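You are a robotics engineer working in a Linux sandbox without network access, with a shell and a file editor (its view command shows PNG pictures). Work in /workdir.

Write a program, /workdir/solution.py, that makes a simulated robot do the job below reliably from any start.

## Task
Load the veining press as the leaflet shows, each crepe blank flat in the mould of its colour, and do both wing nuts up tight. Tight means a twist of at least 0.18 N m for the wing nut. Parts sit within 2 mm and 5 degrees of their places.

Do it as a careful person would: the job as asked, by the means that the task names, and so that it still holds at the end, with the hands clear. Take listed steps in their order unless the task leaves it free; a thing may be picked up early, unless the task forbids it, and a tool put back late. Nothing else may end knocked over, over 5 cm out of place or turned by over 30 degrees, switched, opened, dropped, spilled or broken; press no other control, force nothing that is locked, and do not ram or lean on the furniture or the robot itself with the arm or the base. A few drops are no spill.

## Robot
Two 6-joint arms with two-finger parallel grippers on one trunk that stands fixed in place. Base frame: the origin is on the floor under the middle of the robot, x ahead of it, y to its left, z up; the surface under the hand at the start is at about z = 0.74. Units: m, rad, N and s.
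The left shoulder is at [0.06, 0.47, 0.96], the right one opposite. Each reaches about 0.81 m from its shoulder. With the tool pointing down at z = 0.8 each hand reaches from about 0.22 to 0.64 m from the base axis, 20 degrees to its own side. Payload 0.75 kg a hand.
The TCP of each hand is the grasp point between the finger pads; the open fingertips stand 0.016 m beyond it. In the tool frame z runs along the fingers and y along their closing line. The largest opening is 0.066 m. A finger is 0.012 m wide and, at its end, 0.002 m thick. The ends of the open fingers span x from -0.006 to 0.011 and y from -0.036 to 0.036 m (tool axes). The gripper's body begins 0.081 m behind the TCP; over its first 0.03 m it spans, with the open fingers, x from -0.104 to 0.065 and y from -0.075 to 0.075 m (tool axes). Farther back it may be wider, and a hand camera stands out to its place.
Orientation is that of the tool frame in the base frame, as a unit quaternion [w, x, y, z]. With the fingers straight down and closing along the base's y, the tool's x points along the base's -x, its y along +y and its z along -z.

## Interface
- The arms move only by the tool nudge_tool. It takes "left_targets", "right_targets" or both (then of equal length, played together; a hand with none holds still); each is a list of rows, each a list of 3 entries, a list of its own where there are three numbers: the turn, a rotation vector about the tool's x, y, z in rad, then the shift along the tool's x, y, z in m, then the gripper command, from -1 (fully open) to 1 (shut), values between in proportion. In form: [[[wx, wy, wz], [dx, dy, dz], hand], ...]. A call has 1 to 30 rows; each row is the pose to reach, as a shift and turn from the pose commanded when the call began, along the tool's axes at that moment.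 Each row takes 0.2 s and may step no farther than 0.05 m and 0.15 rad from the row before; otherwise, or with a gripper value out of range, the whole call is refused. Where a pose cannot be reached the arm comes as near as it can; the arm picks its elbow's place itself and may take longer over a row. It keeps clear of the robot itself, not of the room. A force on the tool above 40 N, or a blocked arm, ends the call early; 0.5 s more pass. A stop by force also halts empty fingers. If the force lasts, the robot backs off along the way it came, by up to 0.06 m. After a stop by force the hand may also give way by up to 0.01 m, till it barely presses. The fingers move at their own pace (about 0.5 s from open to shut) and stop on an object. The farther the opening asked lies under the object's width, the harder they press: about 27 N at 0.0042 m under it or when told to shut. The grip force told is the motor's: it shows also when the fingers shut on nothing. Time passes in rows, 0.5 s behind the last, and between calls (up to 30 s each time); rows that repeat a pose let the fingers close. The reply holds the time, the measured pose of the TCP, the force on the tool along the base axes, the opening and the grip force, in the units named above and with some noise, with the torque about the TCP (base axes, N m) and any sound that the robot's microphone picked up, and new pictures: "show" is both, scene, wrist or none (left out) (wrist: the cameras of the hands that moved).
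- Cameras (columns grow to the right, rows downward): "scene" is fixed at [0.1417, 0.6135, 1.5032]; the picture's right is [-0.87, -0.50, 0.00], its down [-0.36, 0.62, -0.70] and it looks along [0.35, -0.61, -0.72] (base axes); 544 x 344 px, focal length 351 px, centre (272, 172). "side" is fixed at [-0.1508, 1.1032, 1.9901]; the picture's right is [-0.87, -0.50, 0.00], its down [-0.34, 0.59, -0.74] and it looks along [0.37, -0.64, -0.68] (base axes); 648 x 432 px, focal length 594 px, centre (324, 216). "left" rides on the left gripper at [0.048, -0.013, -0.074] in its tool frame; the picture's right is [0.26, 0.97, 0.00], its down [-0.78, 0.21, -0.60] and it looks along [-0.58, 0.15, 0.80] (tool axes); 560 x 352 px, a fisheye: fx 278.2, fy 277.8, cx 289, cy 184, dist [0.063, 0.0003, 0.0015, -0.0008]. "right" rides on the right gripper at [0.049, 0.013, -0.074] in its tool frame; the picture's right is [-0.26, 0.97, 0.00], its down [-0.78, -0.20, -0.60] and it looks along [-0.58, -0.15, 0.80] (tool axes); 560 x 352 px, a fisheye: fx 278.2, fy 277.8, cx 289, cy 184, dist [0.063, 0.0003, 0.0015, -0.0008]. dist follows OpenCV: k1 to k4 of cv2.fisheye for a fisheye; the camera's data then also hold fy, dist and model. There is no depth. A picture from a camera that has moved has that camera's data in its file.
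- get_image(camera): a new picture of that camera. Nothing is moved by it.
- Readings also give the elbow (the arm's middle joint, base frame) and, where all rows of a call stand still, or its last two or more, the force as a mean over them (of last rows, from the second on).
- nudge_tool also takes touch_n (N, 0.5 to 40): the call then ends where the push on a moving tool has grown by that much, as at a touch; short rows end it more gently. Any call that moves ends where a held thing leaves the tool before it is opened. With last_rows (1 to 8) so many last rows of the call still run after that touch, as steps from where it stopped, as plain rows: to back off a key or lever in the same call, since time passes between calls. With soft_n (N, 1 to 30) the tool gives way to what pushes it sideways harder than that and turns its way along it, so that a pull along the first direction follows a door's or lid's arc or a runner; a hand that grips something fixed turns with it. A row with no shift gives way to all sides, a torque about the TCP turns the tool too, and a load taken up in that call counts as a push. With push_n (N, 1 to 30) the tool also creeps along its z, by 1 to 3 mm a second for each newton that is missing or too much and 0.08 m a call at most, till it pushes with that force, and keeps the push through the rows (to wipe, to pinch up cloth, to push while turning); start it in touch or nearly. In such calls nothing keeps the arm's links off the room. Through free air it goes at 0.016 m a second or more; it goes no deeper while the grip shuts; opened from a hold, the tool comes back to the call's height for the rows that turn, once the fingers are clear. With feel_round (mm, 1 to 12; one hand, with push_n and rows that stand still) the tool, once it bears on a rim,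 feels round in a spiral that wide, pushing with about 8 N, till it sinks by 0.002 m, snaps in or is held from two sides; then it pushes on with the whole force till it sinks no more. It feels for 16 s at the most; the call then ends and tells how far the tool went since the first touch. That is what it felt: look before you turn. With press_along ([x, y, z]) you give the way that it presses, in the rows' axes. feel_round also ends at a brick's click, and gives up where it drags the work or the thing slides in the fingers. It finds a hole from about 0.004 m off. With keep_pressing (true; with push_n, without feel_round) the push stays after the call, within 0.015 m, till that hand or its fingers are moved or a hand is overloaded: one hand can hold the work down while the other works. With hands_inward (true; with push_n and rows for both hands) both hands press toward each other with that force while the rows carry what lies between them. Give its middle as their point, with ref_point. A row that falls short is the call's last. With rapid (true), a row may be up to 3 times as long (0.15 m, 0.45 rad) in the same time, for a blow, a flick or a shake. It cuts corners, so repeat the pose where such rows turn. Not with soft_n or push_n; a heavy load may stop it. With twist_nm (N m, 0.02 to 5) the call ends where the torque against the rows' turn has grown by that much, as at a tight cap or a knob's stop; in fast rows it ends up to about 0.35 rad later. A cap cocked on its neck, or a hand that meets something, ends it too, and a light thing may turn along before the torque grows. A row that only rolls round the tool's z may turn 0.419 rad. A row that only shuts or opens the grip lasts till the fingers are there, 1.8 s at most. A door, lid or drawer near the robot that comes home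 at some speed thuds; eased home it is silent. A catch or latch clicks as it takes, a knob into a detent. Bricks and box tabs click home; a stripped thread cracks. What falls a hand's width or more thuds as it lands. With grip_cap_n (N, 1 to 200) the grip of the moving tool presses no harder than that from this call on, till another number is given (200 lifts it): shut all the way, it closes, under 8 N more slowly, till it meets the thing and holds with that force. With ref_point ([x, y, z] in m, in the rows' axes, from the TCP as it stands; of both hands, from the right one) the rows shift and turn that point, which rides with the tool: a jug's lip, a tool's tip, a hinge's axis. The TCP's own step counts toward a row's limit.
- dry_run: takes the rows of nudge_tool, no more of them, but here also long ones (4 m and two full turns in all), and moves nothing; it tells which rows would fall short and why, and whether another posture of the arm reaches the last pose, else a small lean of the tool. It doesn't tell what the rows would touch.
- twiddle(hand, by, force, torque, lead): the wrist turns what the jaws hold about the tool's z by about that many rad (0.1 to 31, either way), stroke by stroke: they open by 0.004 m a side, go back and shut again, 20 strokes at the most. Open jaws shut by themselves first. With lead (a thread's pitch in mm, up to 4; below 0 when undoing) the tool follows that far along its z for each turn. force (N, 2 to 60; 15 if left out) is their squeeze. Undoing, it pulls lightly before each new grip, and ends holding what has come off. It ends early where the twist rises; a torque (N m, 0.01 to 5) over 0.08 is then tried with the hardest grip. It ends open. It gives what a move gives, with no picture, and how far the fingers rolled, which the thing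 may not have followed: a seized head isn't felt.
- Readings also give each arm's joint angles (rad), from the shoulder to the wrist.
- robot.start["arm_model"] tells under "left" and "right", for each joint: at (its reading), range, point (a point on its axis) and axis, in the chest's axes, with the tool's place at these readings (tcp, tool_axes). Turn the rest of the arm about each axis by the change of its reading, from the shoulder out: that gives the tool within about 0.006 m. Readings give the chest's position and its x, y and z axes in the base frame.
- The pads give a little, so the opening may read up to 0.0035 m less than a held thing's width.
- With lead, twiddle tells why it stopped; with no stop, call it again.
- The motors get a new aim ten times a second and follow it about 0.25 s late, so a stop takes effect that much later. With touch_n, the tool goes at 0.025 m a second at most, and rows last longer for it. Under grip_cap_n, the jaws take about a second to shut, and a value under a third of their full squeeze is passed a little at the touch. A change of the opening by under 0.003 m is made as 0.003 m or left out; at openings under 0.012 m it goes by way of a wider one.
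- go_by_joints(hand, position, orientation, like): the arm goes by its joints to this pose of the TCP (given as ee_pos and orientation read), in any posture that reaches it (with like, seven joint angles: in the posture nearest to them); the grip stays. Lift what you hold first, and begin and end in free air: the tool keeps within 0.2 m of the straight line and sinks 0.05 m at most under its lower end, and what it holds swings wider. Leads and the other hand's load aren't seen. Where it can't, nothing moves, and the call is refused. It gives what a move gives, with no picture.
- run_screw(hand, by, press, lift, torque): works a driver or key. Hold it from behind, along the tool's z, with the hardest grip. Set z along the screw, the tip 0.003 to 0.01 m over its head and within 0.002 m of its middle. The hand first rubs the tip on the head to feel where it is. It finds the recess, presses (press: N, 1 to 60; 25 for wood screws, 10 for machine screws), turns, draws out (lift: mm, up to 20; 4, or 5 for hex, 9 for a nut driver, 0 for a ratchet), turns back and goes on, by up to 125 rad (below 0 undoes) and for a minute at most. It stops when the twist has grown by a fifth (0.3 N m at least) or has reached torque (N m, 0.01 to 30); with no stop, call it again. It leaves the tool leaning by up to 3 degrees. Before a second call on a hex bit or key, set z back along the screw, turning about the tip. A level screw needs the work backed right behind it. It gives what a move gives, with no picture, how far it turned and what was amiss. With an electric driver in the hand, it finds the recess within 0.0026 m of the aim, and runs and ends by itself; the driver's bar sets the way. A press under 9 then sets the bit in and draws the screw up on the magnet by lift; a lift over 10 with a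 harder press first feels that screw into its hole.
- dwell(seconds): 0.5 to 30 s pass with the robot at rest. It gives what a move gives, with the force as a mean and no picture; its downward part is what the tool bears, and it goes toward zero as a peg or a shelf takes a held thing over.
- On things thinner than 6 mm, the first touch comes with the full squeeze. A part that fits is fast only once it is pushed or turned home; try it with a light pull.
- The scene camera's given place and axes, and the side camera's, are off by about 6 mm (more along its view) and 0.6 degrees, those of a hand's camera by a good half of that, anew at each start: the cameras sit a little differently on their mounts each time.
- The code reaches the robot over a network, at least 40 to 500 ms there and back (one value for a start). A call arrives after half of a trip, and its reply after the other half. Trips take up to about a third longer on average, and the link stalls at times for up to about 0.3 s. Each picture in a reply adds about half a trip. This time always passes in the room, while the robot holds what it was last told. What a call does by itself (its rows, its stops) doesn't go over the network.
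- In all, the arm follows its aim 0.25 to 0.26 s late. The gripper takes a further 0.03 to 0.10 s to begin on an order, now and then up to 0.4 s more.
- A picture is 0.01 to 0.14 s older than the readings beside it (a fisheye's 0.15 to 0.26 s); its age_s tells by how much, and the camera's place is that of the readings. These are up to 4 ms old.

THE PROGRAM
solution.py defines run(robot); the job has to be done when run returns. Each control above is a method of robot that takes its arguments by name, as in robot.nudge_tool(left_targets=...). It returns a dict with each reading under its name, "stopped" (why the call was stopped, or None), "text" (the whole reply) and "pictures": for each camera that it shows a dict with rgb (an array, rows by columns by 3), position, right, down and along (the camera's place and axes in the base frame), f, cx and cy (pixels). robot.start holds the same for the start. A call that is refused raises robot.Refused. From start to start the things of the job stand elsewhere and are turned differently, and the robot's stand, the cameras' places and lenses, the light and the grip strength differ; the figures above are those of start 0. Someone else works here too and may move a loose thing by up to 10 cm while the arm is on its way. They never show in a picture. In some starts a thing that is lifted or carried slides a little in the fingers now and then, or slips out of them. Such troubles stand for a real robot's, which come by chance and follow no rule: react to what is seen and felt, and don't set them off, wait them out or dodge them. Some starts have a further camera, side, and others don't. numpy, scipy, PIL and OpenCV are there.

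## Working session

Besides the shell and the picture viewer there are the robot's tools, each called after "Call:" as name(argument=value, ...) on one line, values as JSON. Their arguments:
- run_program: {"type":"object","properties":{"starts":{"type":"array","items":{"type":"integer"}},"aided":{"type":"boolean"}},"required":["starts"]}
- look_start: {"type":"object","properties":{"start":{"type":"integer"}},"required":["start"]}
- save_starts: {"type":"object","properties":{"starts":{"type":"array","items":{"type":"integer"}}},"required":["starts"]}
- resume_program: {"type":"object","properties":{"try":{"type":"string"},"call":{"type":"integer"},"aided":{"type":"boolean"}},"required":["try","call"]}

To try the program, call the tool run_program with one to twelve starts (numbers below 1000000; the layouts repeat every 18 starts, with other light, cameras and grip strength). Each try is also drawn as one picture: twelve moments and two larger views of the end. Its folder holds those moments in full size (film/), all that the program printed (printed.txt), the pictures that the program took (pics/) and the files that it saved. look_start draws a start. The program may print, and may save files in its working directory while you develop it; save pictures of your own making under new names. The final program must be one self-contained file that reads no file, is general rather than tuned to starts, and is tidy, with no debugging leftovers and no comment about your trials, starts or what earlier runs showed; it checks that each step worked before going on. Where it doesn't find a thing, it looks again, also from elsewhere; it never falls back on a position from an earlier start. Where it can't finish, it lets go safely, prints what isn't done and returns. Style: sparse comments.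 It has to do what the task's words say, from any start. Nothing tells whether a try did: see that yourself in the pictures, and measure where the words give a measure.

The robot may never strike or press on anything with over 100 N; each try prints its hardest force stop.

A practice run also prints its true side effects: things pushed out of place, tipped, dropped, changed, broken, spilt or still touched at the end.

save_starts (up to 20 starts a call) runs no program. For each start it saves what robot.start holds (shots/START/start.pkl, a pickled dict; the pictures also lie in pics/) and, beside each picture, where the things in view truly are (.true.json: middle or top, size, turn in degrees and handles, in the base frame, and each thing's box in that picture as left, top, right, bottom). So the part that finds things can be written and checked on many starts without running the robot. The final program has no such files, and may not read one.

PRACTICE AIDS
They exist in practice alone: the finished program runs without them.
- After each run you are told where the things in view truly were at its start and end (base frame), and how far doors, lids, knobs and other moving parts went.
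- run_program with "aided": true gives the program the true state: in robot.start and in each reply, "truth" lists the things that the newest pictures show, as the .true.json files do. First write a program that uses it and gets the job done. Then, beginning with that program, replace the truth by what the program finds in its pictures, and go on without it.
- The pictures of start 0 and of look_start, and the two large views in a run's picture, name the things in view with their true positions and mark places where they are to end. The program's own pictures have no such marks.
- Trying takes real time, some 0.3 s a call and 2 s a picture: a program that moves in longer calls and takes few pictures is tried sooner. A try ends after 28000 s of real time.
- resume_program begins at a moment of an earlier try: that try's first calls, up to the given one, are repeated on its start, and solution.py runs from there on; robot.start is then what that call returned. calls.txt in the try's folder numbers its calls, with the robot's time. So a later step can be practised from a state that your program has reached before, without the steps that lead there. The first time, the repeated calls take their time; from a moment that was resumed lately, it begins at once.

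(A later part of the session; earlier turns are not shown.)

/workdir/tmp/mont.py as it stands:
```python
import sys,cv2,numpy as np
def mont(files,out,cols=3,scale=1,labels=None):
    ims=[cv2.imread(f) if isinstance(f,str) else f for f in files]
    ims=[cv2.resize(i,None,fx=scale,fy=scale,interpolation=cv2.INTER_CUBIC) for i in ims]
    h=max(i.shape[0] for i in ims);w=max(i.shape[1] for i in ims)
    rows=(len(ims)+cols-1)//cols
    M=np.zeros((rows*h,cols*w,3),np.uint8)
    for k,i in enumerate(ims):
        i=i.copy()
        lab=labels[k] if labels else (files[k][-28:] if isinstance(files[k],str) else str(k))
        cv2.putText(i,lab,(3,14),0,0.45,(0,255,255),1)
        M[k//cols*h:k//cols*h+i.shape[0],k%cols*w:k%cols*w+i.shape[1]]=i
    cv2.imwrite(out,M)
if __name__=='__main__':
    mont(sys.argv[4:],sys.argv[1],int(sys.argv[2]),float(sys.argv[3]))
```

```bash
cd /workdir && cat src/p4_nut.py src/p5_bench.py
```

```text
# ---------------------------------------------------------------- wing nuts

HUB_RADIUS, HUB_HEIGHT, BORE_RADIUS, WING_THICKNESS = 0.008, 0.012, 0.004, 0.003
WING = np.array([[7, 3.2], [14.3, 6.3], [19.4, 14.7], [18.4, 21], [12.4, 21], [7, 11.3]]) * 1e-3


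class Prism:
    """A convex outline drawn out from one height to another, placed by a pose."""

    def __init__(self, outline, low, high, pose):
        sides = unit(np.roll(outline, -1, 0) - outline)
        normals = np.r_[np.c_[sides[:, 1], -sides[:, 0], 0 * sides[:, 0]], [-Z, Z]]
        count = len(outline)
        self.limits = np.r_[(normals[:count, :2] * outline).sum(1), -low, high]
        edges, faces = [], []
        for k in range(count):
            for start, end, pair in ((np.r_[outline[k - 1], low], np.r_[outline[k], low], ((k - 1) % count, count)),
                                     (np.r_[outline[k - 1], high], np.r_[outline[k], high], ((k - 1) % count, count + 1)),
                                     (np.r_[outline[k], low], np.r_[outline[k], high], ((k - 1) % count, k))):
                steps = max(int(np.linalg.norm(end - start) / 0.001), 1)
                for part in (np.arange(steps) + 0.5) / steps:
                    edges.append(np.r_[apply(pose, start + part * (end - start)), pose[:3, :3] @ unit(end - start)])
                    faces.append(pair)
        self.edges, self.faces = np.array(edges), np.array(faces)
        self.normals = normals @ pose[:3, :3].T
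        self.limits += self.normals @ pose[:3, 3]

    def silhouette(self, eye):
        facing = self.normals @ eye > self.limits
        return self.edges[facing[self.faces[:, 0]] != facing[self.faces[:, 1]]]

    def crossed(self, eye, points):
        """How far along the lines of sight they enter the prism, as a share of the way to the points; inf if not."""
        rates = (points - eye) @ self.normals.T + 1e-12
        shares = (self.limits + 0.0002 - self.normals @ eye) / rates
        enter, leave = np.where(rates < 0, shares, -np.inf).max(1), np.where(rates > 0, shares, np.inf).min(1)
        return np.where(enter < leave, enter, np.inf)


class Nut:
    """A wing nut. Its frame lies in the middle of its seat, with x along the wings."""
    name, colour, period = "wing nut", "brass", np.pi
    length, width, height = 0.039, 2 * HUB_RADIUS, 0.021
    holes, middle = np.zeros((1, 3)), np.array([0, 0, 0.009])

    def __init__(self):
        wings = [flat(0, 0, 0, yaw) @ frame(axes=turn(np.pi / 2 * X)) for yaw in (0, np.pi)]
        self.parts = [Prism(circle(HUB_RADIUS, count=32), 0, HUB_HEIGHT, np.eye(4))]
        self.parts += [Prism(WING, -WING_THICKNESS / 2, WING_THICKNESS / 2, pose) for pose in wings]
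        self.hull = np.vstack([part.edges[::4, :3] for part in self.parts])
        inner = [apply(pose, np.c_[WING.mean(0) + share * (WING - WING.mean(0)), np.zeros(6)]) for pose in wings for share in (0.4, 0.8)]
        self.face = np.vstack(inner + [np.c_[circle(0.0068, count=8), np.full(8, z)] for z in (0.001, HUB_HEIGHT - 0.001)])

    def edges(self, eye):
        """The outline as seen from a point, and the rim of the bore."""
        found = []
        for part in self.parts:
            edges = part.silhouette(eye)
            free = np.all([np.isinf(other.crossed(eye, edges[:, :3])) for other in self.parts if other is not part], 0)
            found.append(edges[free])
        if abs(unit(eye - self.middle)[2]) > 0.4:
            bore = rim(circle(BORE_RADIUS), HUB_HEIGHT * (eye[2] > 0))
            found.append(bore[np.all([wing.crossed(eye, bore[:, :3]) > 1 for wing in self.parts[1:]], 0)])
        return np.vstack(found)


NUTS = [Nut() for _ in STUDS]
NUT = NUTS[0]


def off_brass(view):
    """For each pixel, how far it is from any that may show brass."""
    possible = (view.likeness("brass") > 0.3) | (view.clear < 0.5) | view.glaring
    return cv2.distanceTransform((~possible).astype(np.uint8), cv2.DIST_L2, 3)


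def brass_spots(views, heights):
    """Points where the views agree on a patch of brass of a nut's size, the most certain first."""
    rays = []
    for view in views:
        mask = ((view.likeness("brass") > 0.6) & (view.clear > 0.5)).astype(np.uint8)
        mask = cv2.morphologyEx(mask, cv2.MORPH_OPEN, np.ones((3, 3), np.uint8))
        _, _, stats, centres = cv2.connectedComponentsWithStats(cv2.morphologyEx(mask, cv2.MORPH_CLOSE, np.ones((7, 7), np.uint8)))
        for centre, area in zip(centres[1:], stats[1:, 4]):
            eye, sight = view.place()[:3, 3], view.sight(centre)
            if sight[2] < -0.3 and 4e-5 < area * ((eye[2] - BOARD_TOP) / sight[2] / view.focal[0]) ** 2 < 2e-3:
                rays.append((eye, sight))
    spots = []
    while rays:
        eyes, sights = np.array(rays).transpose(1, 0, 2)
        points = np.vstack([eyes + sights * ((z - eyes[:, 2]) / sights[:, 2])[:, None] for z in heights])
        gaps = np.linalg.norm(np.cross(points[:, None] - eyes, sights), axis=2)
        best = np.argmax(np.maximum(0.015 - gaps, 0).sum(1))
        near = gaps[best] < 0.015
        across = np.eye(3) - sights[near, :, None] * sights[near, None]
        spot = np.linalg.solve(across.sum(0) + 0.05 * np.eye(3), np.einsum("kij,kj->i", across, eyes[near]) + 0.05 * points[best])
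        if near.sum() > max(0.5 * sum(view.sees(spot) for view in views), min(len(views) - 1, 1)) and spot[0] < 0.75:
            spots.append(spot)
        rays = [ray for ray, gap in zip(rays, gaps[best]) if gap > 0.022]
    return spots


def nut_pose(views, middle):
    """The pose of the nut whose middle is about at a point, from several views; None if there is none."""
    maps, eyes = [off_brass(view) for view in views], [inverse(view.place()) for view in views]

    def strays(points):
        return np.concatenate([sample(m, v.pixels(apply(e, points))) for m, v, e in zip(maps, views, eyes)], -1)

    axes = Rotation.random(1500, random_state=0).as_matrix()
    misfit = (np.minimum(strays(middle + (NUT.face - NUT.middle) @ axes.transpose(0, 2, 1)), 10) ** 2).mean(1)
    best = (0.55, None)
    for k in np.argsort(misfit)[:10]:
        guess, centring = frame(middle, axes[k]), frame(-NUT.middle)
        change = least_squares(lambda x: strays(apply(guess @ twist(x) @ centring, NUT.hull)), np.zeros(6), np.repeat([0.005, 0.4], 3), 2, 8)
        pose, matched, seen = fit(NUT, guess @ twist(change) @ centring, views, TUMBLED, (5, 3, 2, 1.5, 1.5))
        if matched > best[0] and seen > 0.5:
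            best = matched, pose
    return best[1]


# ---------------------------------------------------------------- getting about

def hand_points(opening):
    """Points on the outside of the hand, in the tool frame."""
    points = [(x, side * (opening / 2 + y), FINGERTIP - back)
              for back in np.r_[0:0.03:0.005, 0.03:0.1:0.012] for side in (1, -1)
              for x in np.linspace(-0.006 - 0.1 * back, 0.006 + 0.2 * back, 3) for y in (0, 0.002 + 0.41 * back)]
    body = np.mgrid[-0.104:0.065:13j, -0.075:0.075:11j, -0.081:-0.081:1j].reshape(3, -1).T
    sides = [rim(rectangle(0.169, 0.15) - [0.0195, 0], z, 0.025)[:, :3] for z in (-0.11, -0.14)]
    camera = [(0.048 + 0.78 * up, y, -0.074 + 0.6 * up) for up in (-0.016, 0, 0.016) for y in np.linspace(-0.03, 0.03, 7)]
    return np.vstack([points, body, camera, *sides])


def block(pose, length, width, height):
    return inverse(pose), np.array([length / 2, width / 2, height])


FIXTURES = [block(flat(0, 0, TABLE, 0), 0.37, 2.0, 0.105)] + [block(flat(0.06, y, TABLE, 0), 0.2, 0.2, 0.3) for y in (0.47, -0.47)]
LEAFLET_FOOT, LEAFLET_NORMAL = np.array([0.74, 0, TABLE]), unit(np.array([-0.81, 0, 0.58]))


def clearance(points, blocks):
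    """The least distance from the table, the leaflet and some blocks."""
    least = min((points[:, 2] - TABLE).min(), ((points - LEAFLET_FOOT) @ LEAFLET_NORMAL).min())
    for to_block, size in blocks:
        local = apply(to_block, points)
        local[:, :2] = abs(local[:, :2])
        beyond = local - size
        least = min(least, (np.linalg.norm(np.maximum(beyond, 0), axis=1) + np.minimum(beyond.max(1), 0)).min())
    return least


class Bench:
    """The two arms and what is known about the things on the table."""

    def __init__(self, robot):
        self.left, self.right = Arm(robot, "left"), Arm(robot, "right")
        self.parked = set()
        self.press = self.board = self.rack = None
        self.loose = {}
        self.stack, self.top, self.bare = BASE, None, [0, 1]
        self.random = np.random.default_rng(0)

    def blocks(self, without=None):
        blocks = list(FIXTURES)
        if self.press is not None and without is not PRESS:
            blocks += [block(self.press, 0.2, 0.09, BASE), block(self.press, 0.176, 0.052, self.stack)]
            blocks += [block(self.press @ frame(stud), 0.012, 0.012, STUD_HEIGHT) for stud in STUDS]
        if self.board is not None and without is not BOARD:
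            blocks.append(block(self.board, BOARD.length, BOARD.width, BOARD.height))
            blocks += [block(self.board @ frame((x, y, 0)), *size) for x, y, *size in BOARD_FITTINGS]
        if self.rack is not None:
            blocks += [block(self.rack @ frame((x, y, 0)), *size) for x, y, *size in RACK_PARTS]
        return blocks + [block(pose, shape.length, shape.width, shape.height)
                         for shape, pose in self.loose.items() if shape is not without]

    def outside(self, arm):
        points = hand_points(max(arm.opening, arm.width))
        return points if arm.held is None else np.vstack([points, apply(arm.held[1], arm.held[0].hull)])

    def take_turn(self, arm):
        """Gets the other arm out of the way."""
        other = self.left if arm is self.right else self.right
        if other not in self.parked:
            self.parked.add(other)
            self.move(other, frame((0.33, 0.41 * other.sign, 1.0), pointing(0)))
        self.parked.discard(arm)

    def travel(self, arm, pose):
        self.take_turn(arm)
        self.move(arm, pose)

    def move(self, arm, pose):
        """Goes to a pose, no higher over things than needed."""
        points, blocks, start = self.outside(arm), self.blocks(), arm.target
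        margin = min(0.02, *(clearance(apply(end, points), blocks) - 0.002 for end in (start, pose)))
        for height in min(start[2, 3], pose[2, 3]) + np.arange(0, 0.26, 0.02):
            first, second = (self.raised(arm, end, height) for end in (start, pose))
            across = list(np.linspace(arm.joints(first), arm.joints(second), 25))
            if all(clearance(apply(arm.placed(q), points), blocks) > margin for q in across):
                break
        if not arm.run_through(arm.between(start, first) + across + arm.between(second, pose)):
            arm.resync()
            raise Trouble(f"the {arm.side} arm was stopped on its way")

    @staticmethod
    def raised(arm, pose, height):
        pose = shifted(pose, max(height - pose[2, 3], 0) * Z)
        wrist = pose[:3, 3] - HAND * pose[:3, 2] - apply(arm.mount(arm.errors), arm.shoulder)
        spare = np.sqrt(max(STRETCH ** 2 - wrist[2] ** 2, 0)) / np.hypot(*wrist[:2])
        return shifted(pose, min(spare - 1, 0) * wrist * [1, 1, 0])

    # ------------------------------------------------------------ looking

    def viewpoints(self, arm, points, distances, lean=0.3, count=60):
        """Random poses from which the hand camera has the points in sight, the best first."""
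        if arm.view is None:
            self.snap(arm)
        middle, blocks, outside = points.mean(0), self.blocks(), self.outside(arm)
        radial = np.arctan2(*(middle - arm.shoulder)[1::-1])
        camera, found = arm.seat @ twist(arm.errors[CAMERA]), []
        for _ in range(40 * count):
            yaw, pitch, slope, ahead, aside = self.random.uniform(-1, 1, 5)
            axes = pointing(radial + 2.2 * yaw, lean * pitch, lean * slope)
            wide = 0.25 if arm.held is None else 0.9
            sight = unit(np.array([-0.35 - 0.35 * ahead, wide * aside + 0.08 * arm.sign, 1]))
            pose = frame(middle - axes @ (camera[:3, 3] + self.random.uniform(*distances) * sight), axes)
            if not arm.reaches(pose, 0.04):
                continue
            share = np.mean(sample(arm.view.clear, arm.view.pixels(apply(inverse(pose @ camera), points))) > 0.99)
            hand = apply(pose, outside)
            if share > 0.6 and hand[:, 2].min() > TABLE + 0.055 and clearance(hand, blocks) > 0.02:
                found.append((share, pose))
                if len(found) == count:
                    break
        return sorted(found, key=lambda item: -item[0])

    def peer(self, arm, pose):
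        self.travel(arm, pose)
        return self.snap(arm)

    @staticmethod
    def snap(arm, closely=False):
        """Takes a picture, and from it how a held thing sits in the fingers."""
        view = arm.look()
        if arm.held is not None:
            shape, seat = arm.held
            pose = held_pose(shape, view, seat) if arm.opening > arm.pinched - 0.004 else None
            if pose is not None:
                arm.held = shape, inverse(view.hand()) @ pose
            elif closely or arm.opening < arm.pinched - 0.004:
                raise Trouble(f"the {shape.name} is not in the fingers as it was")
            view.paint(apply(view.hand() @ arm.held[1], shape.hull), 0)
        return view

    def views_of(self, arm, points, distances, count=2):
        """Pictures of some points from different sides, with little travel."""
        middle, views = points.mean(0), []
        for lean in (0.3, 0.6, 0.9):
            options = self.viewpoints(arm, points, distances, lean)
            if len(options) > 15:
                break
        for _ in range(count if options else 0):
            def merit(option):
                share, pose = option
                sight = unit((pose @ arm.seat)[:3, 3] - middle)
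                apart_by = min([np.linalg.norm(sight - unit(v.place()[:3, 3] - middle)) for v in views] + [0.7])
                return 2 * share + 1.5 * apart_by + 0.5 * sight[2] - 0.1 * abs(arm.joints(pose) - arm.goal).max()
            views.append(self.peer(arm, max(options, key=merit)[1]))
        return views

    def measure(self, arm, shape, pose, spread=FREE, count=2):
        """The pose of a thing, from near by; None if it isn't about there."""
        size = max(shape.length, shape.width)
        points = apply(pose, shape.edges(np.ones(3))[::5, :3])
        views = self.views_of(arm, points, (0.12 + 0.3 * size, 0.15 + 0.6 * size), count)
        for view in views:
            for guess in detect(shape, view, pose[:3, 3], 0.03, spread)[:1]:
                result, matched, _ = fit(shape, like(guess, pose, shape), views, spread, (6, 3, 2, 1.5))
                if matched > 0.5:
                    return result
        return None

    def survey(self, arm, near):
        """Yields pictures of a place, then of all the table that the arm can see."""
        spots = [near[:2], near[:2]] + [(x, y * arm.sign) for x, y in ((0.55, 0.3), (0.58, 0.05), (0.35, 0.0), (0.33, 0.3), (0.55, 0.48))] * 2
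        for x, y in spots:
            patch = np.c_[circle(0.1, count=12) + [x, y], np.full(12, BOARD_TOP)]
            yield from self.views_of(arm, patch, (0.27, 0.36), 1)

    def find(self, arm, shape, near, spread=FREE):
        """Looks for a thing where it was, then farther and farther away, and measures it."""
        for view in self.survey(arm, near):
            below = view.place() @ np.r_[0, -0.05, 0.27, 1]
            for guess in detect(shape, view, np.r_[below[:2], near[2]], 0.25, spread):
                pose = self.measure(arm, shape, guess, spread)
                if pose is not None:
                    return pose
        raise Trouble(f"the {shape.name} was not found")

    def calibrate(self, arm, shapes, near, count=11):
        """Views things that lie level at a known height from many postures. Returns their poses."""
        for view in self.survey(arm, near):
            things = [(shape, flat(*poses[0][:2, 3], near[2], yaw_of(poses[0]))) for shape in shapes
                      for poses in [detect(shape, view, near, 0.25, FREE)] if poses]
            if len(things) < len(shapes):
                continue
            points = np.vstack([apply(pose, shape.rims[::7, :3]) for shape, pose in things])
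            size = np.linalg.norm(points - points.mean(0), axis=1).max()
            options = [pose for _, pose in self.viewpoints(arm, points, (0.08 + size, 0.19 + size), 0.5, 120)[:80]]
            joints = np.array([arm.joints(pose) for pose in options]) * [1, 1, 1, 1, 1, 0.5]
            chosen = [0]
            while len(chosen) < count:
                chosen.append(np.argmax(np.linalg.norm(joints[:, None] - joints[chosen], axis=2).min(1)))
            views = [self.peer(arm, options[k]) for k in sorted(chosen, key=lambda k: joints[k, 5])]
            poses = calibrate(arm, views, things)
            if poses is not None:
                return poses
        raise Trouble(f"the {arm.side} camera could not be calibrated")
```

```bash
cd /workdir && cat src/p6_handling.py src/p7_job.py; cat dev/dbg.py dev/setup.py; cat build.sh tmp/last.sh tmp/emb.py
```

```text
# ---------------------------------------------------------------- handling

WORK_SPOT = (0.31, -0.025)


def grasp_seat(yaw, pitch, slope, tip):
    """A thing's pose in the tool frame when the point between the fingertips is at tip, in the thing's frame."""
    axes = pointing(yaw, pitch, slope)
    return inverse(frame(np.asarray(tip) - FINGERTIP * axes[:, 2], axes))


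def backed(pose, distance):
    return shifted(pose, -distance * pose[:3, 2])


def fingertips(opening):
    return np.array([(x, y * (opening / 2 + 0.001), FINGERTIP) for x in (-0.006, 0.006) for y in (1, -1)])


def on(shape, pose, other):
    """Whether something lies over a shape's top."""
    x, y, z = apply(inverse(pose), other[:3, 3])
    return abs(x) < shape.length / 2 and abs(y) < shape.width / 2 and z > shape.height - 0.004


class Handling(Bench):
    """Finding the press and moving things."""

    def locate_press(self, arm):
        """Measures the bare studs from near by, after a search if they aren't where they were."""
        studs = Studs(self.stack + 0.003, STUDS[self.bare])
        spread = LEVEL if len(self.bare) == 2 else LEVEL * [1, 1, 1, 1, 1, 1e-4]
        for attempt in range(4):
            if attempt:
                top = self.top or PRESS
                height = self.stack - PLATE if self.top else 0
                found = self.find(arm, top, self.press[:3, 3] + height * Z, LEVEL)
                self.press = like(shifted(found, -height * Z), self.press, PRESS)
            points = apply(self.press, studs.edges(np.ones(3))[::4, :3])
            views = self.views_of(arm, points, (0.12, 0.2))
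            pose, matched, seen = fit(studs, self.press, views, spread, (12, 8, 5, 3, 2, 1.5))
            if matched > 0.6 and seen > 0.6:
                self.press = pose
                return
        raise Trouble("the studs were not found")

    def strain(self, press):
        """How far a place of the press is from being in easy reach of both arms."""
        studs = np.linalg.norm((apply(press, STUDS) - self.right.shoulder)[:, :2], axis=1).max()
        return max(studs - 0.55, np.linalg.norm((press[:3, 3] - self.left.shoulder)[:2]) - 0.56)

    def plan_drag(self):
        """The arm, its grip on a stud and the press's way to a place near the robot, with the most room."""
        blocks, plans = self.blocks(PRESS), []
        hand = hand_points(0.03)
        for _ in range(2500):
            arm, stud = (self.left, self.right)[self.random.integers(2)], STUDS[self.random.choice(self.bare)]
            skew, pitch, swing, dx, dy = self.random.uniform(-1, 1, 5) * [0.5, 1.0, 0.8, 0.015, 0.02]
            middle = apply(self.press, stud + max(STUD_HEIGHT - 0.025, self.stack + 0.022) * Z)
            grasp = frame(middle, pointing(np.arctan2(*(middle - arm.shoulder)[1::-1]) + skew, abs(pitch)))
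            end = flat(WORK_SPOT[0] + dx, WORK_SPOT[1] + dy, TABLE, yaw_of(self.press) + swing)
            way = [blend(self.press, end, part) for part in np.linspace(0, 1, 9)]
            grasps = [pose @ inverse(self.press) @ grasp for pose in way]
            if all(arm.reaches(pose, 0.03) for pose in [shifted(grasp, 0.04 * Z), shifted(grasps[-1], 0.04 * Z)] + grasps):
                room = np.minimum([clearance(apply(pose, PRESS.hull) * [1, 1, 0] + (TABLE + 0.015) * Z, blocks) for pose in way], 0.02)
                cost = 0.5 * abs(pitch) + 0.3 * abs(swing) + 0.3 * abs(skew) + 40 * self.strain(end) - 100 * np.mean(room) - 100 * min(room)
                if all(clearance(apply(pose, hand), blocks) > 0.01 for pose in grasps):
                    plans.append((cost, (arm, inverse(self.press) @ grasp, end)))
        if not plans:
            raise Trouble("the press can't be reached")
        return cheapest_first(plans)[0]

    def drag(self, arm, way, opening):
        """Pinches a post at the first of some poses and takes it through the others. Returns the motion made."""
        arm.grip(opening)
        self.travel(arm, self.raised(arm, way[0], way[0][2, 3] + 0.045))
        arm.line(way[0])
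        arm.settle(way[0], 0.002)
        arm.grip(0)
        start = arm.pose
        if arm.opening > 0.003:
            arm.run_through([arm.joints(pose) for pose in way], 0.008)
            arm.settle(way[-1], 0.004, tries=2)
        motion = arm.pose @ inverse(start)
        arm.grip(opening)
        arm.line(self.raised(arm, arm.pose, arm.pose[2, 3] + 0.045))
        arm.grip(WIDEST)
        return motion

    def drag_press(self):
        arm, grasp, end = self.plan_drag()
        self.locate_press(arm)
        moved = self.drag(arm, [blend(self.press, end, part) @ grasp for part in np.linspace(0, 1, 30)], 0.04) @ self.press
        self.press = flat(*moved[:2, 3], TABLE, yaw_of(moved))

    def drag_board(self, shift):
        """Slides the blank board by an empty peg."""
        arm, hand, options = self.right, hand_points(0.024), []
        for (k, peg), yaw, pitch in itertools.product(enumerate(PEGS), np.arange(-1.5, 1.6, 0.25), (0, 0.2, 0.4)):
            grasp = backed(frame(apply(self.board, peg), pointing(yaw, pitch)), FINGERTIP)
            room = clearance(apply(grasp, hand) + 0.01 * Z, self.blocks(BOARD))
            if room > 0.002 and all(arm.reaches(pose, 0.03) for pose in (grasp, shifted(grasp, shift))):
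                options.append((k + pitch + 0.1 * abs(yaw) - 100 * min(room, 0.012), grasp))
        if not options:
            raise Trouble("no peg of the blank board is free")
        grasp = cheapest_first(options)[0]
        moved = self.drag(arm, [shifted(grasp, part * shift) for part in np.linspace(0, 1, 15)], 0.024)[:3, 3]
        before, self.board = self.board, shifted(self.board, shift)
        self.board = like(self.measure(arm, BOARD, self.board, LEVEL), before, BOARD)
        for shape, pose in self.loose.items():
            if on(BOARD, before, pose):
                self.loose[shape] = self.board @ inverse(before) @ pose

    def choose_seat(self, arm, shape, pose, seats, opening, goals=()):
        """The first of some grips that the arm can take, and with which it reaches one of the goals, if any."""
        hand, blocks = hand_points(opening), self.blocks(shape)
        for seat in seats:
            grasp = pose @ inverse(seat)
            if (all(arm.reaches(p, 0.03) for p in (grasp, backed(grasp, 0.035), shifted(grasp, 0.012 * Z)))
                    and clearance(apply(grasp, hand), blocks) > 0.0005
                    and (not goals or self.placing(arm, shape, seat, goals) is not None)):
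                return seat
        return None

    def release_pose(self, shape, seat, goal, floor):
        """The tool's pose that leaves a held thing at its goal, or as near over it as the fingertips can go."""
        grasp = goal @ inverse(seat)
        lowest = apply(grasp, fingertips(shape.width + 0.006))[:, 2].min()
        return shifted(grasp, max(floor + 0.0015 - lowest, 0) * Z)

    def placing(self, arm, shape, seat, goals):
        """The goal for a held thing that is the easiest to reach, from over the studs down."""
        hand, blocks, options = hand_points(shape.width + 0.006), self.blocks(), []
        for goal in goals:
            low = self.release_pose(shape, seat, goal, TABLE + self.stack)
            high = shifted(goal @ inverse(seat), (TABLE + STUD_HEIGHT + 0.012 - goal[2, 3]) * Z)
            if arm.reaches(low, 0.03) and arm.reaches(high, 0.03) and clearance(apply(low, hand), blocks) > 0:
                options.append((abs(arm.joints(low)[5]), goal))
        return cheapest_first(options)[0] if options else None

    def pick(self, arm, shape, pose, seat, opening, force):
        """Takes a thing from a measured pose and lifts it."""
        self.take_turn(arm)
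        arm.grip(opening)
        self.travel(arm, backed(pose @ inverse(seat), 0.035))
        view = self.snap(arm)
        now, matched, _ = fit(shape, pose, [view], NEAR_BY, (5, 3, 2, 1.5))
        if matched < 0.5 or (shape.colour not in SHINY and coloured(shape, now, view) < 0.5):
            raise Trouble(f"the {shape.name} is no longer where it was")
        grasp = now @ inverse(seat)
        arm.line(backed(grasp, 0.008))
        arm.settle(backed(grasp, 0.008), 0.0015)
        arm.line(grasp)
        arm.settle(grasp, 0.0012, tries=4, height=1)
        arm.grip(0, force)
        del self.loose[shape]
        arm.held, arm.pinched = (shape, inverse(arm.pose) @ now), np.ptp(apply(seat, shape.hull)[:, 1])
        arm.line(self.raised(arm, arm.pose, arm.pose[2, 3] + 0.03))
        self.snap(arm, True)

    def thread(self, arm, place, sink):
        """Gets a held thing's holes so far over the studs, by light tries. Place is its goal in the press's frame."""
        shape = arm.held[0]
        for attempt in range(9):
            if attempt % 3 == 0:
                self.locate_press(arm)
                top = shifted(self.press @ place, (STUD_HEIGHT - place[2, 3]) * Z)
                self.travel(arm, shifted(top, 0.012 * Z) @ inverse(arm.held[1]))
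                self.snap(arm, True)
            aside = min(0.0003 * (attempt // 2), 0.001) * heading(2.4 * attempt)
            over = shifted(top, aside) @ inverse(arm.held[1])
            arm.line(shifted(over, 0.003 * Z))
            arm.settle(shifted(over, 0.003 * Z), 0.0004, apply(arm.held[1], shape.holes), 6, 0.25)
            self.note(top, arm)
            arm.line(shifted(arm.pose, (over[2, 3] - sink - arm.pose[2, 3]) * Z), 0.003)
            self.snap(arm, True)
            self.note(top, arm)
            now = inverse(top) @ arm.pose @ arm.held[1]
            if apply(now, shape.holes)[:, 2].max() < -0.45 * sink and tilt_of(now) < 0.16:
                return
            arm.line(shifted(arm.pose, (sink + 0.008) * Z))
            self.snap(arm, True)
        raise Trouble(f"the {shape.name} would not go over the studs")

    def hover(self, arm, goal, within=0.0004):
        """Brings a held thing to rest at a pose in free air, as exactly as the arm can."""
        pose = goal @ inverse(arm.held[1])
        arm.line(shifted(pose, 0.002 * Z))
        return arm.settle(pose, within, apply(arm.held[1], arm.held[0].holes), 14, 0.4)

    def note(self, top, arm):
        pass

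    def release(self, arm, width):
        arm.grip(width)
        arm.held = None
        arm.line(self.raised(arm, backed(arm.target, 0.02), TABLE + STUD_HEIGHT + 0.03))


# ---------------------------------------------------------------- the job

RACK_SIDE, BOARD_SIDE, MIDDLE = np.array([[0.53, 0.3, TABLE + 0.026], [0.58, -0.28, TABLE], [0.55, 0.0, TABLE]])


def plate_seats():
    return cheapest_first(
        (abs(pitch + 0.05) + 4 * abs(slope) + 12 * abs(shift) + depth, grasp_seat(yaw, pitch, slope, (shift, 0, depth * 0.003)))
        for yaw in (0, np.pi) for pitch in np.arange(-0.3, 0.31, 0.1) for slope in np.arange(-0.36, 0.37, 0.03)
        for shift in (0, 0.015, -0.015) for depth in (-1, 0, 0.7))


def blank_seats():
    return cheapest_first(
        (abs(pitch) + 3 * abs(skew) + 100 * depth,
         grasp_seat(yaw + skew, pitch, 0, (0.005 * np.sin(pitch) + 0.008 * abs(skew) * np.sign(pitch)) * heading(yaw + skew) + depth * Z))
        for yaw in (0, np.pi) for skew in np.arange(-0.5, 0.51, 0.1) for pitch in np.arange(-0.7, 0.71, 0.05) for depth in (-0.002, 0.0006))


def washer_seats():
    return cheapest_first(
        (abs(pitch) + 0.1 * abs(yaw) + depth / 2, grasp_seat(yaw, pitch, 0, (0, 0, depth * 0.0025)))
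        for yaw in np.arange(-3, 3.1, 0.25) for pitch in np.arange(-0.7, 0.71, 0.1) for depth in (-1, 0.4))


class Job(Handling):
    def get_bearings(self):
        """Calibrates both arms on the things as they lie, and brings them into one frame."""
        left, right = self.left, self.right
        for arm in (left, right):
            arm.resync()
        self.peer(right, frame((0.36, -0.28, 1.0), pointing(0)))
        self.calibrate(right, [BOARD], BOARD_SIDE)
        self.press, = self.calibrate(right, [PRESS], MIDDLE, 7)
        self.board = like(right.groups[0][0], flat(0, 0, 0, -np.pi / 2), BOARD)
        self.peer(left, frame((0.36, 0.28, 1.0), pointing(0)))
        moulds = [PETAL_MOULD, LEAF_MOULD, COVER_MOULD]
        self.calibrate(left, moulds, RACK_SIDE)
        shift = self.press[:3, 3] - self.calibrate(left, [PRESS], self.press[:3, 3], 7)[0][:3, 3]
        left.errors[MOUNT][:3] += shift
        for group in left.groups:
            group[0] = shifted(group[0], shift)
        self.loose.update({shape: group[0] for shape, group in zip(moulds, left.groups)})
        self.rack = flat(*(self.loose[PETAL_MOULD] + self.loose[COVER_MOULD])[:2, 3] / 2, TABLE, yaw_of(self.loose[LEAF_MOULD]))
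        self.loose[PRESSURE_PLATE] = self.find(left, PRESSURE_PLATE, RACK_SIDE)
        self.loose[LEAF_BLANK] = self.board @ frame((0, 0.1, 0.026))
        self.loose[PETAL_BLANK] = self.board @ frame((0, 0.035, 0.026))

    def bring_press(self):
        self.drag_press()
        for arm in (self.right, self.left):
            self.press, = self.calibrate(arm, [PRESS], self.press[:3, 3], 7)

    def bring_board(self):
        toward = (self.right.shoulder - self.loose[LEAF_BLANK][:3, 3]) * [1, 1, 0]
        self.drag_board(unit(toward) * (np.linalg.norm(toward) - 0.585))

    def fetch(self, arm, shape, seats, opening, force, places):
        """Picks a thing up. Returns the one of its places in the press's frame that it can be brought to."""
        pose = self.measure(arm, shape, self.loose[shape])
        if pose is None:
            pose = self.find(arm, shape, self.loose[shape][:3, 3])
        self.loose[shape] = pose
        goals = [self.press @ place for place in places]
        seat = self.choose_seat(arm, shape, pose, seats, opening, goals)
        if seat is None:
            raise Trouble(f"the {shape.name} can't be taken as it lies")
        self.pick(arm, shape, pose, seat, opening, force)
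        goal = self.placing(arm, shape, arm.held[1], goals)
        if goal is None:
            raise Trouble(f"the {shape.name} can't be brought to its place as it is held")
        return inverse(self.press) @ goal

    def stack_plate(self, shape):
        arm = self.left
        place = self.fetch(arm, shape, plate_seats(), WIDEST, 200, [flat(0, 0, self.stack, yaw) for yaw in (0, np.pi)])
        self.thread(arm, place, 0.008)
        arm.line(self.release_pose(shape, arm.held[1], self.press @ place, TABLE + self.stack), 0.008)
        self.release(arm, WIDEST)
        self.stack, self.top = self.stack + PLATE, shape
        self.measure(arm, shape, self.press @ place)

    def lay_blank(self, shape):
        arm = self.right
        place = self.fetch(arm, shape, blank_seats(), 0.042, 5, [flat(0, 0, self.stack - POCKET, yaw) for yaw in (0, np.pi)])
        self.locate_press(arm)
        self.travel(arm, shifted(self.press @ place, 0.025 * Z) @ inverse(arm.held[1]))
        for height in (0.006, 0.0):
            self.snap(arm)
            low = shifted(self.release_pose(shape, arm.held[1], self.press @ place, TABLE + self.stack + 0.0005), height * Z)
            arm.line(low)
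            arm.settle(low, 0.0005 + height / 5, [arm.held[1][:3, 3]], 8, 0.4)
        self.note(self.press @ place, arm)
        self.release(arm, 0.042)
        arm.grip(WIDEST)
        self.measure(arm, shape, self.press @ place)
        self.measure(arm, self.top, self.press @ frame((0, 0, self.stack - PLATE)))

    def put_washer(self, stud):
        arm = self.right
        WASHER = WASHERS[stud]
        self.loose[WASHER] = self.board @ frame((0.06 if stud else -0.06, -0.1, 0.026))
        places = [flat(*STUDS[stud, :2], self.stack, yaw) for yaw in np.arange(0, 6.2, 0.3)]
        place = self.fetch(arm, WASHER, washer_seats(), 0.04, 12, places)
        self.thread(arm, place, 0.003)
        self.release(arm, 0.04)
        arm.grip(WIDEST)
        self.measure(arm, WASHER, self.press @ place)


import pickle as _pk, time as _tm, traceback as _tb
np.set_printoptions(precision=2,suppress=True,linewidth=200)
_F=open('dbg.txt','w');STORE=[];VIEWS=[];_T=[0.0];NC=[0]
def D(*a): print('%4.0f #%d'%(_T[0],NC[0]),*a,file=_F,flush=True)
def err(a,b): return np.r_[(a[:3,3]-b[:3,3])*1e3,np.degrees(rotvec(a@inverse(b)))]
def P6(p): return 'None' if p is None else '(%.1f %.1f %.1f yaw %.1f tilt %.1f)'%(*(p[:3,3]*1e3),np.degrees(yaw_of(p)),np.degrees(tilt_of(p)))
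def extra(o): return [l for l in o['text'].split('\n') if not l.startswith(('left_','right_','time','chest','left joints','right joints'))]
def dump(x=None): _pk.dump(dict(store=STORE,views=VIEWS,x=x),open('log.pkl','wb'))
_read=Arm.read
def _r(self,reply):
    _read(self,reply)
    if reply is not self.robot.start: NC[0]+=1
    _T[0]=reply['time']
    if reply['stopped'] or 'out of reach' in reply['text']: D('  STOP',self.side,reply['stopped'],extra(reply))
    for side,p in (reply.get('pictures') or {}).items():
        if side==self.side: VIEWS.append(dict(n=NC[0],side=side,pic=p,errors=self.errors.copy(),seat=getattr(self,'seat',None),tones=self.table_tones,opening=self.opening))
Arm.read=_r
def trace(cls,name,show=lambda r:P6(r) if isinstance(r,np.ndarray) else str(r)[:60]):
    f=getattr(cls,name)
    def g(self,*a,**k):
        d=' '.join(getattr(x,'name',getattr(x,'side','')) for x in a).strip()
        try: r=f(self,*a,**k)
        except Trouble as e: D(name,d,'TROUBLE',e);raise
        D(name,d,'->',show(r));return r
    setattr(cls,name,g)
def guarded(f):
    def run(robot):
        t=_tm.process_time()
        try: f(robot)
        except Exception: D(_tb.format_exc())
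        D('cpu %.0f'%(_tm.process_time()-t));dump()
    return run
for n in('measure','find','drag_press','pick'): trace(Job,n)
trace(Job,'choose_seat',lambda s:'None' if s is None else 'pos %s toolz %s tooly %s'%(inverse(s)[:3,3]*1e3,inverse(s)[:3,2],inverse(s)[:3,1]))
_cal=Bench.calibrate
def _c(self,arm,*a):
    r=_cal(self,arm,*a);D('calibrate',arm.side,[P6(p) for p in r],'typ %.2f'%arm.typical,arm.errors[:6]*1e3,arm.errors[17:20]*1e3);return r
Bench.calibrate=_c
_fit=fit
def fit(shape,pose,views,spread=LEVEL,reaches=(10,6,3,2,1.5)):
    r=_fit(shape,pose,views,spread,reaches)
    if VERBOSE[0] or shape.name=='studs' : D('   fit',shape.name,len(views),P6(r[0]),'m %.2f s %.2f'%r[1:],'moved',err(r[0],pose))
    return r
VERBOSE=[0]
_cb=calibrate
def calibrate(arm,views,things):
    r=_cb(arm,views,things)
    if r is None: D('   calibrate FAILED',getattr(arm,'typical',None))
    return r
def key(s): return s.name+(str(WASHERS.index(s)) if s in WASHERS else str(NUTS.index(s)) if s in NUTS else '')
def save(J,name):
    import copy
    S={k:v for k,v in J.__dict__.items() if k not in('left','right','parked','loose','top','random')}
    S['loose']={key(k):v for k,v in J.loose.items()};S['top']=J.top and J.top.name;S['parked']=[a.side for a in J.parked]
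    for a in(J.left,J.right): S[a.side]={k:v for k,v in a.__dict__.items() if k not in('robot','groups','view','reply','held')}
    _pk.dump(S,open(name+'.pkl','wb'));D('SAVED',name,'at call',NC[0])
def restore(robot,S):
    J=Job.__new__(Job);J.__dict__.update(S);J.random=np.random.default_rng(1)
    by={key(s):s for s in [*globals().values(),*WASHERS,*NUTS] if isinstance(s,(Shape,Nut))}
    J.loose={by[k]:v for k,v in S['loose'].items() if k in by};J.top=by.get(S['top'])
    for side in('left','right'):
        a=Arm.__new__(Arm);a.__dict__.update(S[side]);a.pinched=0;a.robot=robot;a.groups=[];a.view=a.held=None;a.reply=robot.start;setattr(J,side,a)
    J.parked={getattr(J,s) for s in S['parked']}
    return J
_hp=held_pose
def held_pose(shape,view,seat):
    p=_hp(shape,view,seat)
    if p is None: D('   held: LOST');return p
    m=fit(shape,p,[view],IN_HAND,(1.5,))[1];e=err(inverse(view.hand())@p,seat)
    if m<0.87 or abs(e).max()>1: D('   held',shape.name,'m %.2f'%m,'moved',e)
    return p
Job.note=lambda self,top,arm:D('   at',(apply(inverse(top)@arm.pose@arm.held[1],arm.held[0].holes if len(arm.held[0].holes) else np.zeros((1,3)))-(arm.held[0].holes if len(arm.held[0].holes) else 0)).ravel()*1e3,'open %.1f'%(arm.opening*1e3))
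#!/bin/sh
cd /workdir; cat src/p[1-8]*.py "$@" > solution.py; python3 -m py_compile solution.py
ls -d /workdir/runs/*| tail -${1:-1}
import sys,base64,zlib
b=base64.b64encode(zlib.compress(open(sys.argv[1],'rb').read())).decode()
open('/workdir/dev/state.py','w').write('\nimport base64,zlib\nSTATE=_pk.loads(zlib.decompress(base64.b64decode("%s")))\n'%b)
```

View /workdir/start0/pics/000_side.png

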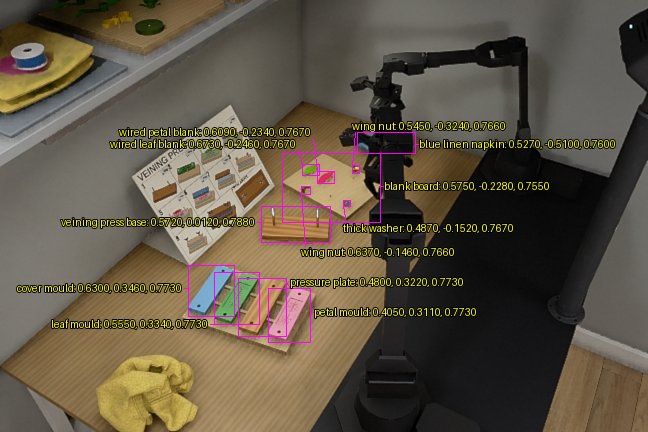

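```bash
cd /workdir && cat tmp/off.py tmp/t20.py tmp/sub.py; ls dev tmp runs | head -150; ls runs/034_start1; cat runs/034_start1/dbg.txt | head -60
```

```text
import pickle,sys,time,glob
sys.path.insert(0,'/workdir/tmp')
from mont import mont
for f in sorted(glob.glob('/workdir/src/p[0-4]*.py')): exec(compile(open(f).read(),f,'exec'))
np.set_printoptions(precision=2,suppress=True,linewidth=200)
def err(a,b): return np.r_[(a[:3,3]-b[:3,3])*1e3,np.degrees(rotvec(a@inverse(b)))]
class R:
    def __init__(s,start): s.start=start
def draw(view,items=(),sc=1,mask=False):
    im=np.clip(view.image[...,::-1]*170,0,255).astype(np.uint8)
    if mask: im[view.clear<0.5]=(80,0,80)
    im=cv2.resize(im,None,fx=sc,fy=sc,interpolation=cv2.INTER_CUBIC)
    for shape,pose in items:
        E=shape.edges(apply(inverse(pose),view.place()[:3,3]))
        for u in view.project(apply(pose,E[:,:3])):
            x,y=np.round((u+.5)*sc-.5).astype(int)
            if 0<=x<im.shape[1] and 0<=y<im.shape[0]: im[y,x]=(0,0,255) if shape.colour not in('magenta',) else (255,255,0)
    return im
class FakeArm(Arm):
    def __init__(s,d,errors=None):
        s.side=d['side'];s.sign=1 if s.side=='left' else -1;s.shoulder=np.array([0.06,0.47*s.sign,0.96]);s.errors=d['errors'] if errors is None else errors
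        s.errors=np.pad(s.errors,(0,21-len(s.errors)))
        s.seat=d['seat'];s.table_tones=d['tones']
def load(run):
    import os
    if run=='last': run=sorted(glob.glob('/workdir/runs/*'),key=os.path.getmtime)[-1]
    return pickle.load(open(run+'/log.pkl','rb'))
def view_at(L,n,side=None,errors=None):
    d=[v for v in L['views'] if v['n']<=n and v['seat'] is not None and side in(None,v['side'])][-1]
    v=View(d['pic'],FakeArm(d,errors));v.n=d['n'];v.opening=d['opening'];return v
def views_in(L,a,b):
    ns=[v['n'] for v in L['views'] if a<=v['n']<=b and v['seat'] is not None]
    return [view_at(L,n) for n in ns if n+1 not in ns]
def crop(view,items,centre,half,sc):
    im=draw(view,items,sc);u=((view.project(np.array(centre))+.5)*sc).astype(int);h=half*sc
    im=cv2.copyMakeBorder(im,h,h,h,h,0);u=np.clip(u,0,[im.shape[1]-2*h,im.shape[0]-2*h]);return im[u[1]:u[1]+2*h,u[0]:u[0]+2*h]
import pickle,json,glob,sys
for f in sorted(glob.glob('/workdir/src/p[0-7]*.py')): exec(compile(open(f).read(),f,'exec'))
np.set_printoptions(precision=2,suppress=True,linewidth=200)
class R:
    def __init__(s,start): s.start=start
def things(k):
    T={}
    for f in glob.glob('shots/%d/pics/*.true.json'%k):
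        for t in json.load(open(f))['things']:
            T.setdefault(t['name'],{})[tuple(t['centre'])]=t
    return {k:list(v.values()) for k,v in T.items()}
if __name__=='__main__':
  for k in range(18):
    T=things(k);J=Job(R(pickle.load(open('shots/%d/start.pkl'%k,'rb'))));a=J.right
    out=[]
    for name in('wired leaf blank','wired petal blank'):
        t=T[name][0];pose=flat(*t['centre'][:2],0.766,np.radians(t['yaw']));res=[]
        for pm in (0.6,0.8,1.0):
          for sm in (0.0,0.12):
            best=None
            for sk in np.arange(0,1.0,0.05):
                ok=any(all(a.reaches(p,0.03) for p in (g,backed(g,0.035),shifted(g,0.012*Z))) for yaw in(0,np.pi) for s in(sk,-sk) for pitch in np.arange(0,pm+.01,0.2) for sl in{sm,-sm} for g in [pose@inverse(grasp_seat(yaw+s,pitch,sl,(0,0,-0.002)))])
                if ok: best=sk;break
            res.append(best)
        out.append('%s %4d d %.3f %s'%(t['centre'][:2],t['yaw'],np.hypot(*(pose[:2,3]-a.shoulder[:2])),np.array(res,float)))
    print(k,' | '.join(out))
def sub(f,pairs):
    s=open(f).read()
    for a,b in pairs:
        assert s.count(a)==1,(f,a,s.count(a))
        s=s.replace(a,b)
    open(f,'w').write(s)
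def between(f,start,end,new):
    s=open(f).read();i=s.index(start);j=s.index(end,i+1) if end else len(s)
    open(f,'w').write(s[:i]+new+s[j:])
dev:
dbg.py
e1.py
e10.py
e11.py
e12.py
e12b.py
e13.py
e14.py
e15.py
e16.py
e17.py
e18.py
e19.py
e2.py
e20.py
e21.py
e22.py
e3.py
e4.py
e5.py
e6.py
e7.py
e8.py
e9.py
kin.py
lib0.py
setup.py
state.py
vis0.py

runs:
002_start1
003_start0
004_start0
005_start0
006_start0
006_start5
006_start8
007_start0
008_start0
009_start1
009_start12
009_start15
009_start16
009_start4
009_start9
010_start12
011_start15
011_start16
011_start4
011_start9
012_start15
013_start15
014_start12
015_start0
016_start0
017_start3
018_start0
019_start1
020_start1
021_start1
022_start1
023_start1
024_start1
025_start1
026_start1
027_start1
028_start1
029_start1
030_start1
031_start1
032_start1
033_start1
034_start1

tmp:
cal.pkl
cal1.py
cal2.py
cal3.py
col.py
ed.py
emb.py
gam.py
geo.py
geo2.py
lag.py
last.sh
m1.png
m2.png
mont.py
off.py
sub.py
t1.py
t10.py
t11.py
t12.py
t2.py
t20.py
t21.py
t22.py
t23.py
t3.py
t4.py
t5.py
t6.py
t7.py
t8.py
t9.py
v1.py
calls.txt
dbg.txt
film
film.png
log.pkl
pics
printed.txt
s1.pkl
solution.py
   0 #0 strain 0.03567870788887895
 882 #7    fit studs 2 (326.1 9.8 740.0 yaw 1.9 tilt 0.0) m 0.83 s 1.00 moved [-0.01 -0.15  0.   -0.    0.   -0.24]
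 902 #17 drag_press  -> None
 920 #25    fit studs 2 (314.8 -5.3 740.0 yaw -25.5 tilt 0.0) m 0.52 s 1.00 moved [ 1.77  0.75 -0.    0.    0.   -0.27]
 935 #31 measure right pressure plate -> (309.4 -18.1 804.0 yaw 165.8 tilt 0.0)
 935 #31 find right pressure plate -> (309.4 -18.1 804.0 yaw 165.8 tilt 0.0)
 944 #36    fit studs 2 (310.7 -17.7 740.0 yaw -14.1 tilt 0.0) m 0.79 s 0.88 moved [ 1.26  0.42 -0.    0.    0.    0.02]
 944 #36 strain -0.01164230745164807
 944 #36 SAVED s1 at call 36
 953 #41 measure right washer -> (413.0 -173.6 766.8 yaw -95.7 tilt 2.0)
 953 #41 choose_seat right washer -> pos [ 0.   0.  13.5] toolz [ 0.  0. -1.] tooly [0. 1. 0.]
 969 #50    held washer m 0.98 moved [ 0.13 -0.53 -0.37 -1.96  0.74  0.01]
 969 #50 pick right washer -> None
 979 #54    held washer m 0.98 moved [ 0.19  0.03 -0.44  1.05 -0.25  0.01]
 979 #54    fit studs 2 (310.4 -17.4 740.0 yaw -14.4 tilt 0.0) m 0.84 s 1.00 moved [-0.34  0.27 -0.    0.    0.   -0.23]
 986 #60 hover [2.5 0.  0. ] left 0.30 4
 988 #61    at [-0.18  0.1   1.11] open 22.7
 991 #64 [([0.31, -0.019, 0.788], 0), ([0.462, -0.04, 0.741], 0), ([0.399, -0.294, 0.767], 0)]
 999 #69 measure right washer -> (463.6 -38.9 739.7 yaw 5.9 tilt 0.2)
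 999 #69 choose_seat right washer -> pos [ 0.  0. 17.] toolz [ 0.  0. -1.] tooly [0. 1. 0.]
1017 #83    held washer m 0.94 moved [-1.4  -1.14  1.12 -1.06 -0.43 -0.01]
1017 #83 pick right washer -> None
1026 #87    held washer m 0.98 moved [-0.51 -0.13  0.82  1.41 -1.21  0.02]
1026 #87    fit studs 2 (310.9 -17.7 740.0 yaw -14.3 tilt 0.0) m 0.75 s 1.00 moved [ 0.53 -0.25 -0.    0.    0.    0.06]
1036 #93 hover [0.  2.5 0. ] left 0.24 4
1037 #94    at [0.16 0.11 0.15] open 21.1
1041 #97 [([0.31, -0.019, 0.788], 0), ([0.374, -0.036, 0.819], 0), ([0.399, -0.294, 0.767], 0)]
1050 #102 measure right washer -> (374.5 -34.3 818.2 yaw 3.7 tilt 0.9)
1050 #102 choose_seat right washer -> pos [ 0.  0. 17.] toolz [ 0.  0. -1.] tooly [0. 1. 0.]
1064 #112 pick right washer -> None
1071 #116    fit studs 2 (310.6 -18.6 740.0 yaw -14.9 tilt 0.0) m 0.83 s 0.90 moved [-0.28 -0.95 -0.    0.    0.   -0.57]
1083 #126 hover [1.5 0.  0. ] left 0.28 8
1084 #127    at [-0.14 -0.22 -0.08] open 21.1
1087 #130 [([0.31, -0.02, 0.788], 0), ([0.374, -0.039, 0.833], 57), ([0.399, -0.294, 0.767], 0)]
1096 #134 measure right washer -> None
1114 #144 measure right washer -> (401.1 -292.4 766.4 yaw 0.7 tilt 1.6)
1114 #144 find right washer -> (401.1 -292.4 766.4 yaw 0.7 tilt 1.6)
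1114 #144 choose_seat right washer -> pos [ 0.   0.  13.5] toolz [ 0.  0. -1.] tooly [0. 1. 0.]
1129 #153    held washer m 0.96 moved [-0.15 -0.5  -0.2   2.8   1.72 -0.01]
1129 #153 pick right washer -> None
1134 #155    held washer m 0.90 moved [ 0.08 -0.   -0.16  0.83 -1.03 -0.07]
1138 #158    fit studs 2 (310.6 -18.6 740.0 yaw -14.7 tilt 0.0) m 0.49 s 0.96 moved [-0.05 -0.02  0.    0.   -0.    0.16]
1151 #164 measure right pressure plate -> (308.8 -19.2 804.0 yaw 165.2 tilt 0.0)
1151 #164 find right pressure plate -> (308.8 -19.2 804.0 yaw 165.2 tilt 0.0)
1159 #168    fit studs 2 (310.5 -18.7 740.0 yaw -14.8 tilt 0.0) m 0.47 s 1.00 moved [ 1.73  0.51 -0.   -0.   -0.    0.05]
1176 #175    held washer m 0.94 moved [ 0.41  0.04 -0.47 -0.14  1.28  0.1 ]
1176 #175 measure right pressure plate -> (309.1 -19.1 804.0 yaw 165.2 tilt 0.0)
1176 #175 find right pressure plate -> (309.1 -19.1 804.0 yaw 165.2 tilt 0.0)
1185 #180    fit studs 2 (310.9 -18.4 740.0 yaw -14.4 tilt 0.0) m 0.56 s 1.00 moved [ 1.82  0.66 -0.   -0.   -0.    0.38]
1192 #183    held washer m 0.98 moved [ 0.43  0.05 -0.59 -0.08  1.61  0.11]
1201 #188 measure right pressure plate -> (309.3 -19.3 804.0 yaw 165.3 tilt 0.0)
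1201 #188 find right pressure plate -> (309.3 -19.3 804.0 yaw 165.3 tilt 0.0)
1212 #192    fit studs 2 (310.1 -18.4 740.0 yaw -14.9 tilt 0.0) m 0.64 s 0.94 moved [ 0.85  0.84 -0.   -0.   -0.   -0.21]
1215 #194    held washer m 1.00 moved [-0.39 -0.05  0.73 -0.07 -1.19 -0.06]
1231 #209 hover [-0.  -1.5 -0. ] left 2.05 15
1232 #210    at [ 1.68 -0.93  2.21] open 22.6
1236 #214 [([0.31, -0.02, 0.788], 0), ([0.373, -0.045, 0.829], 67), ([0.376, -0.063, 0.819], 0)]
1243 #218 measure right washer -> (376.7 -61.5 818.1 yaw 0.4 tilt 1.1)
1243 #218 choose_seat right washer -> pos [ 0.   0.  13.5] toolz [ 0.  0. -1.] tooly [0.95 0.32 0.  ]
1264 #233    held washer m 0.90 moved [-2.36  2.05  0.61 -0.88  1.65 -0.  ]
```

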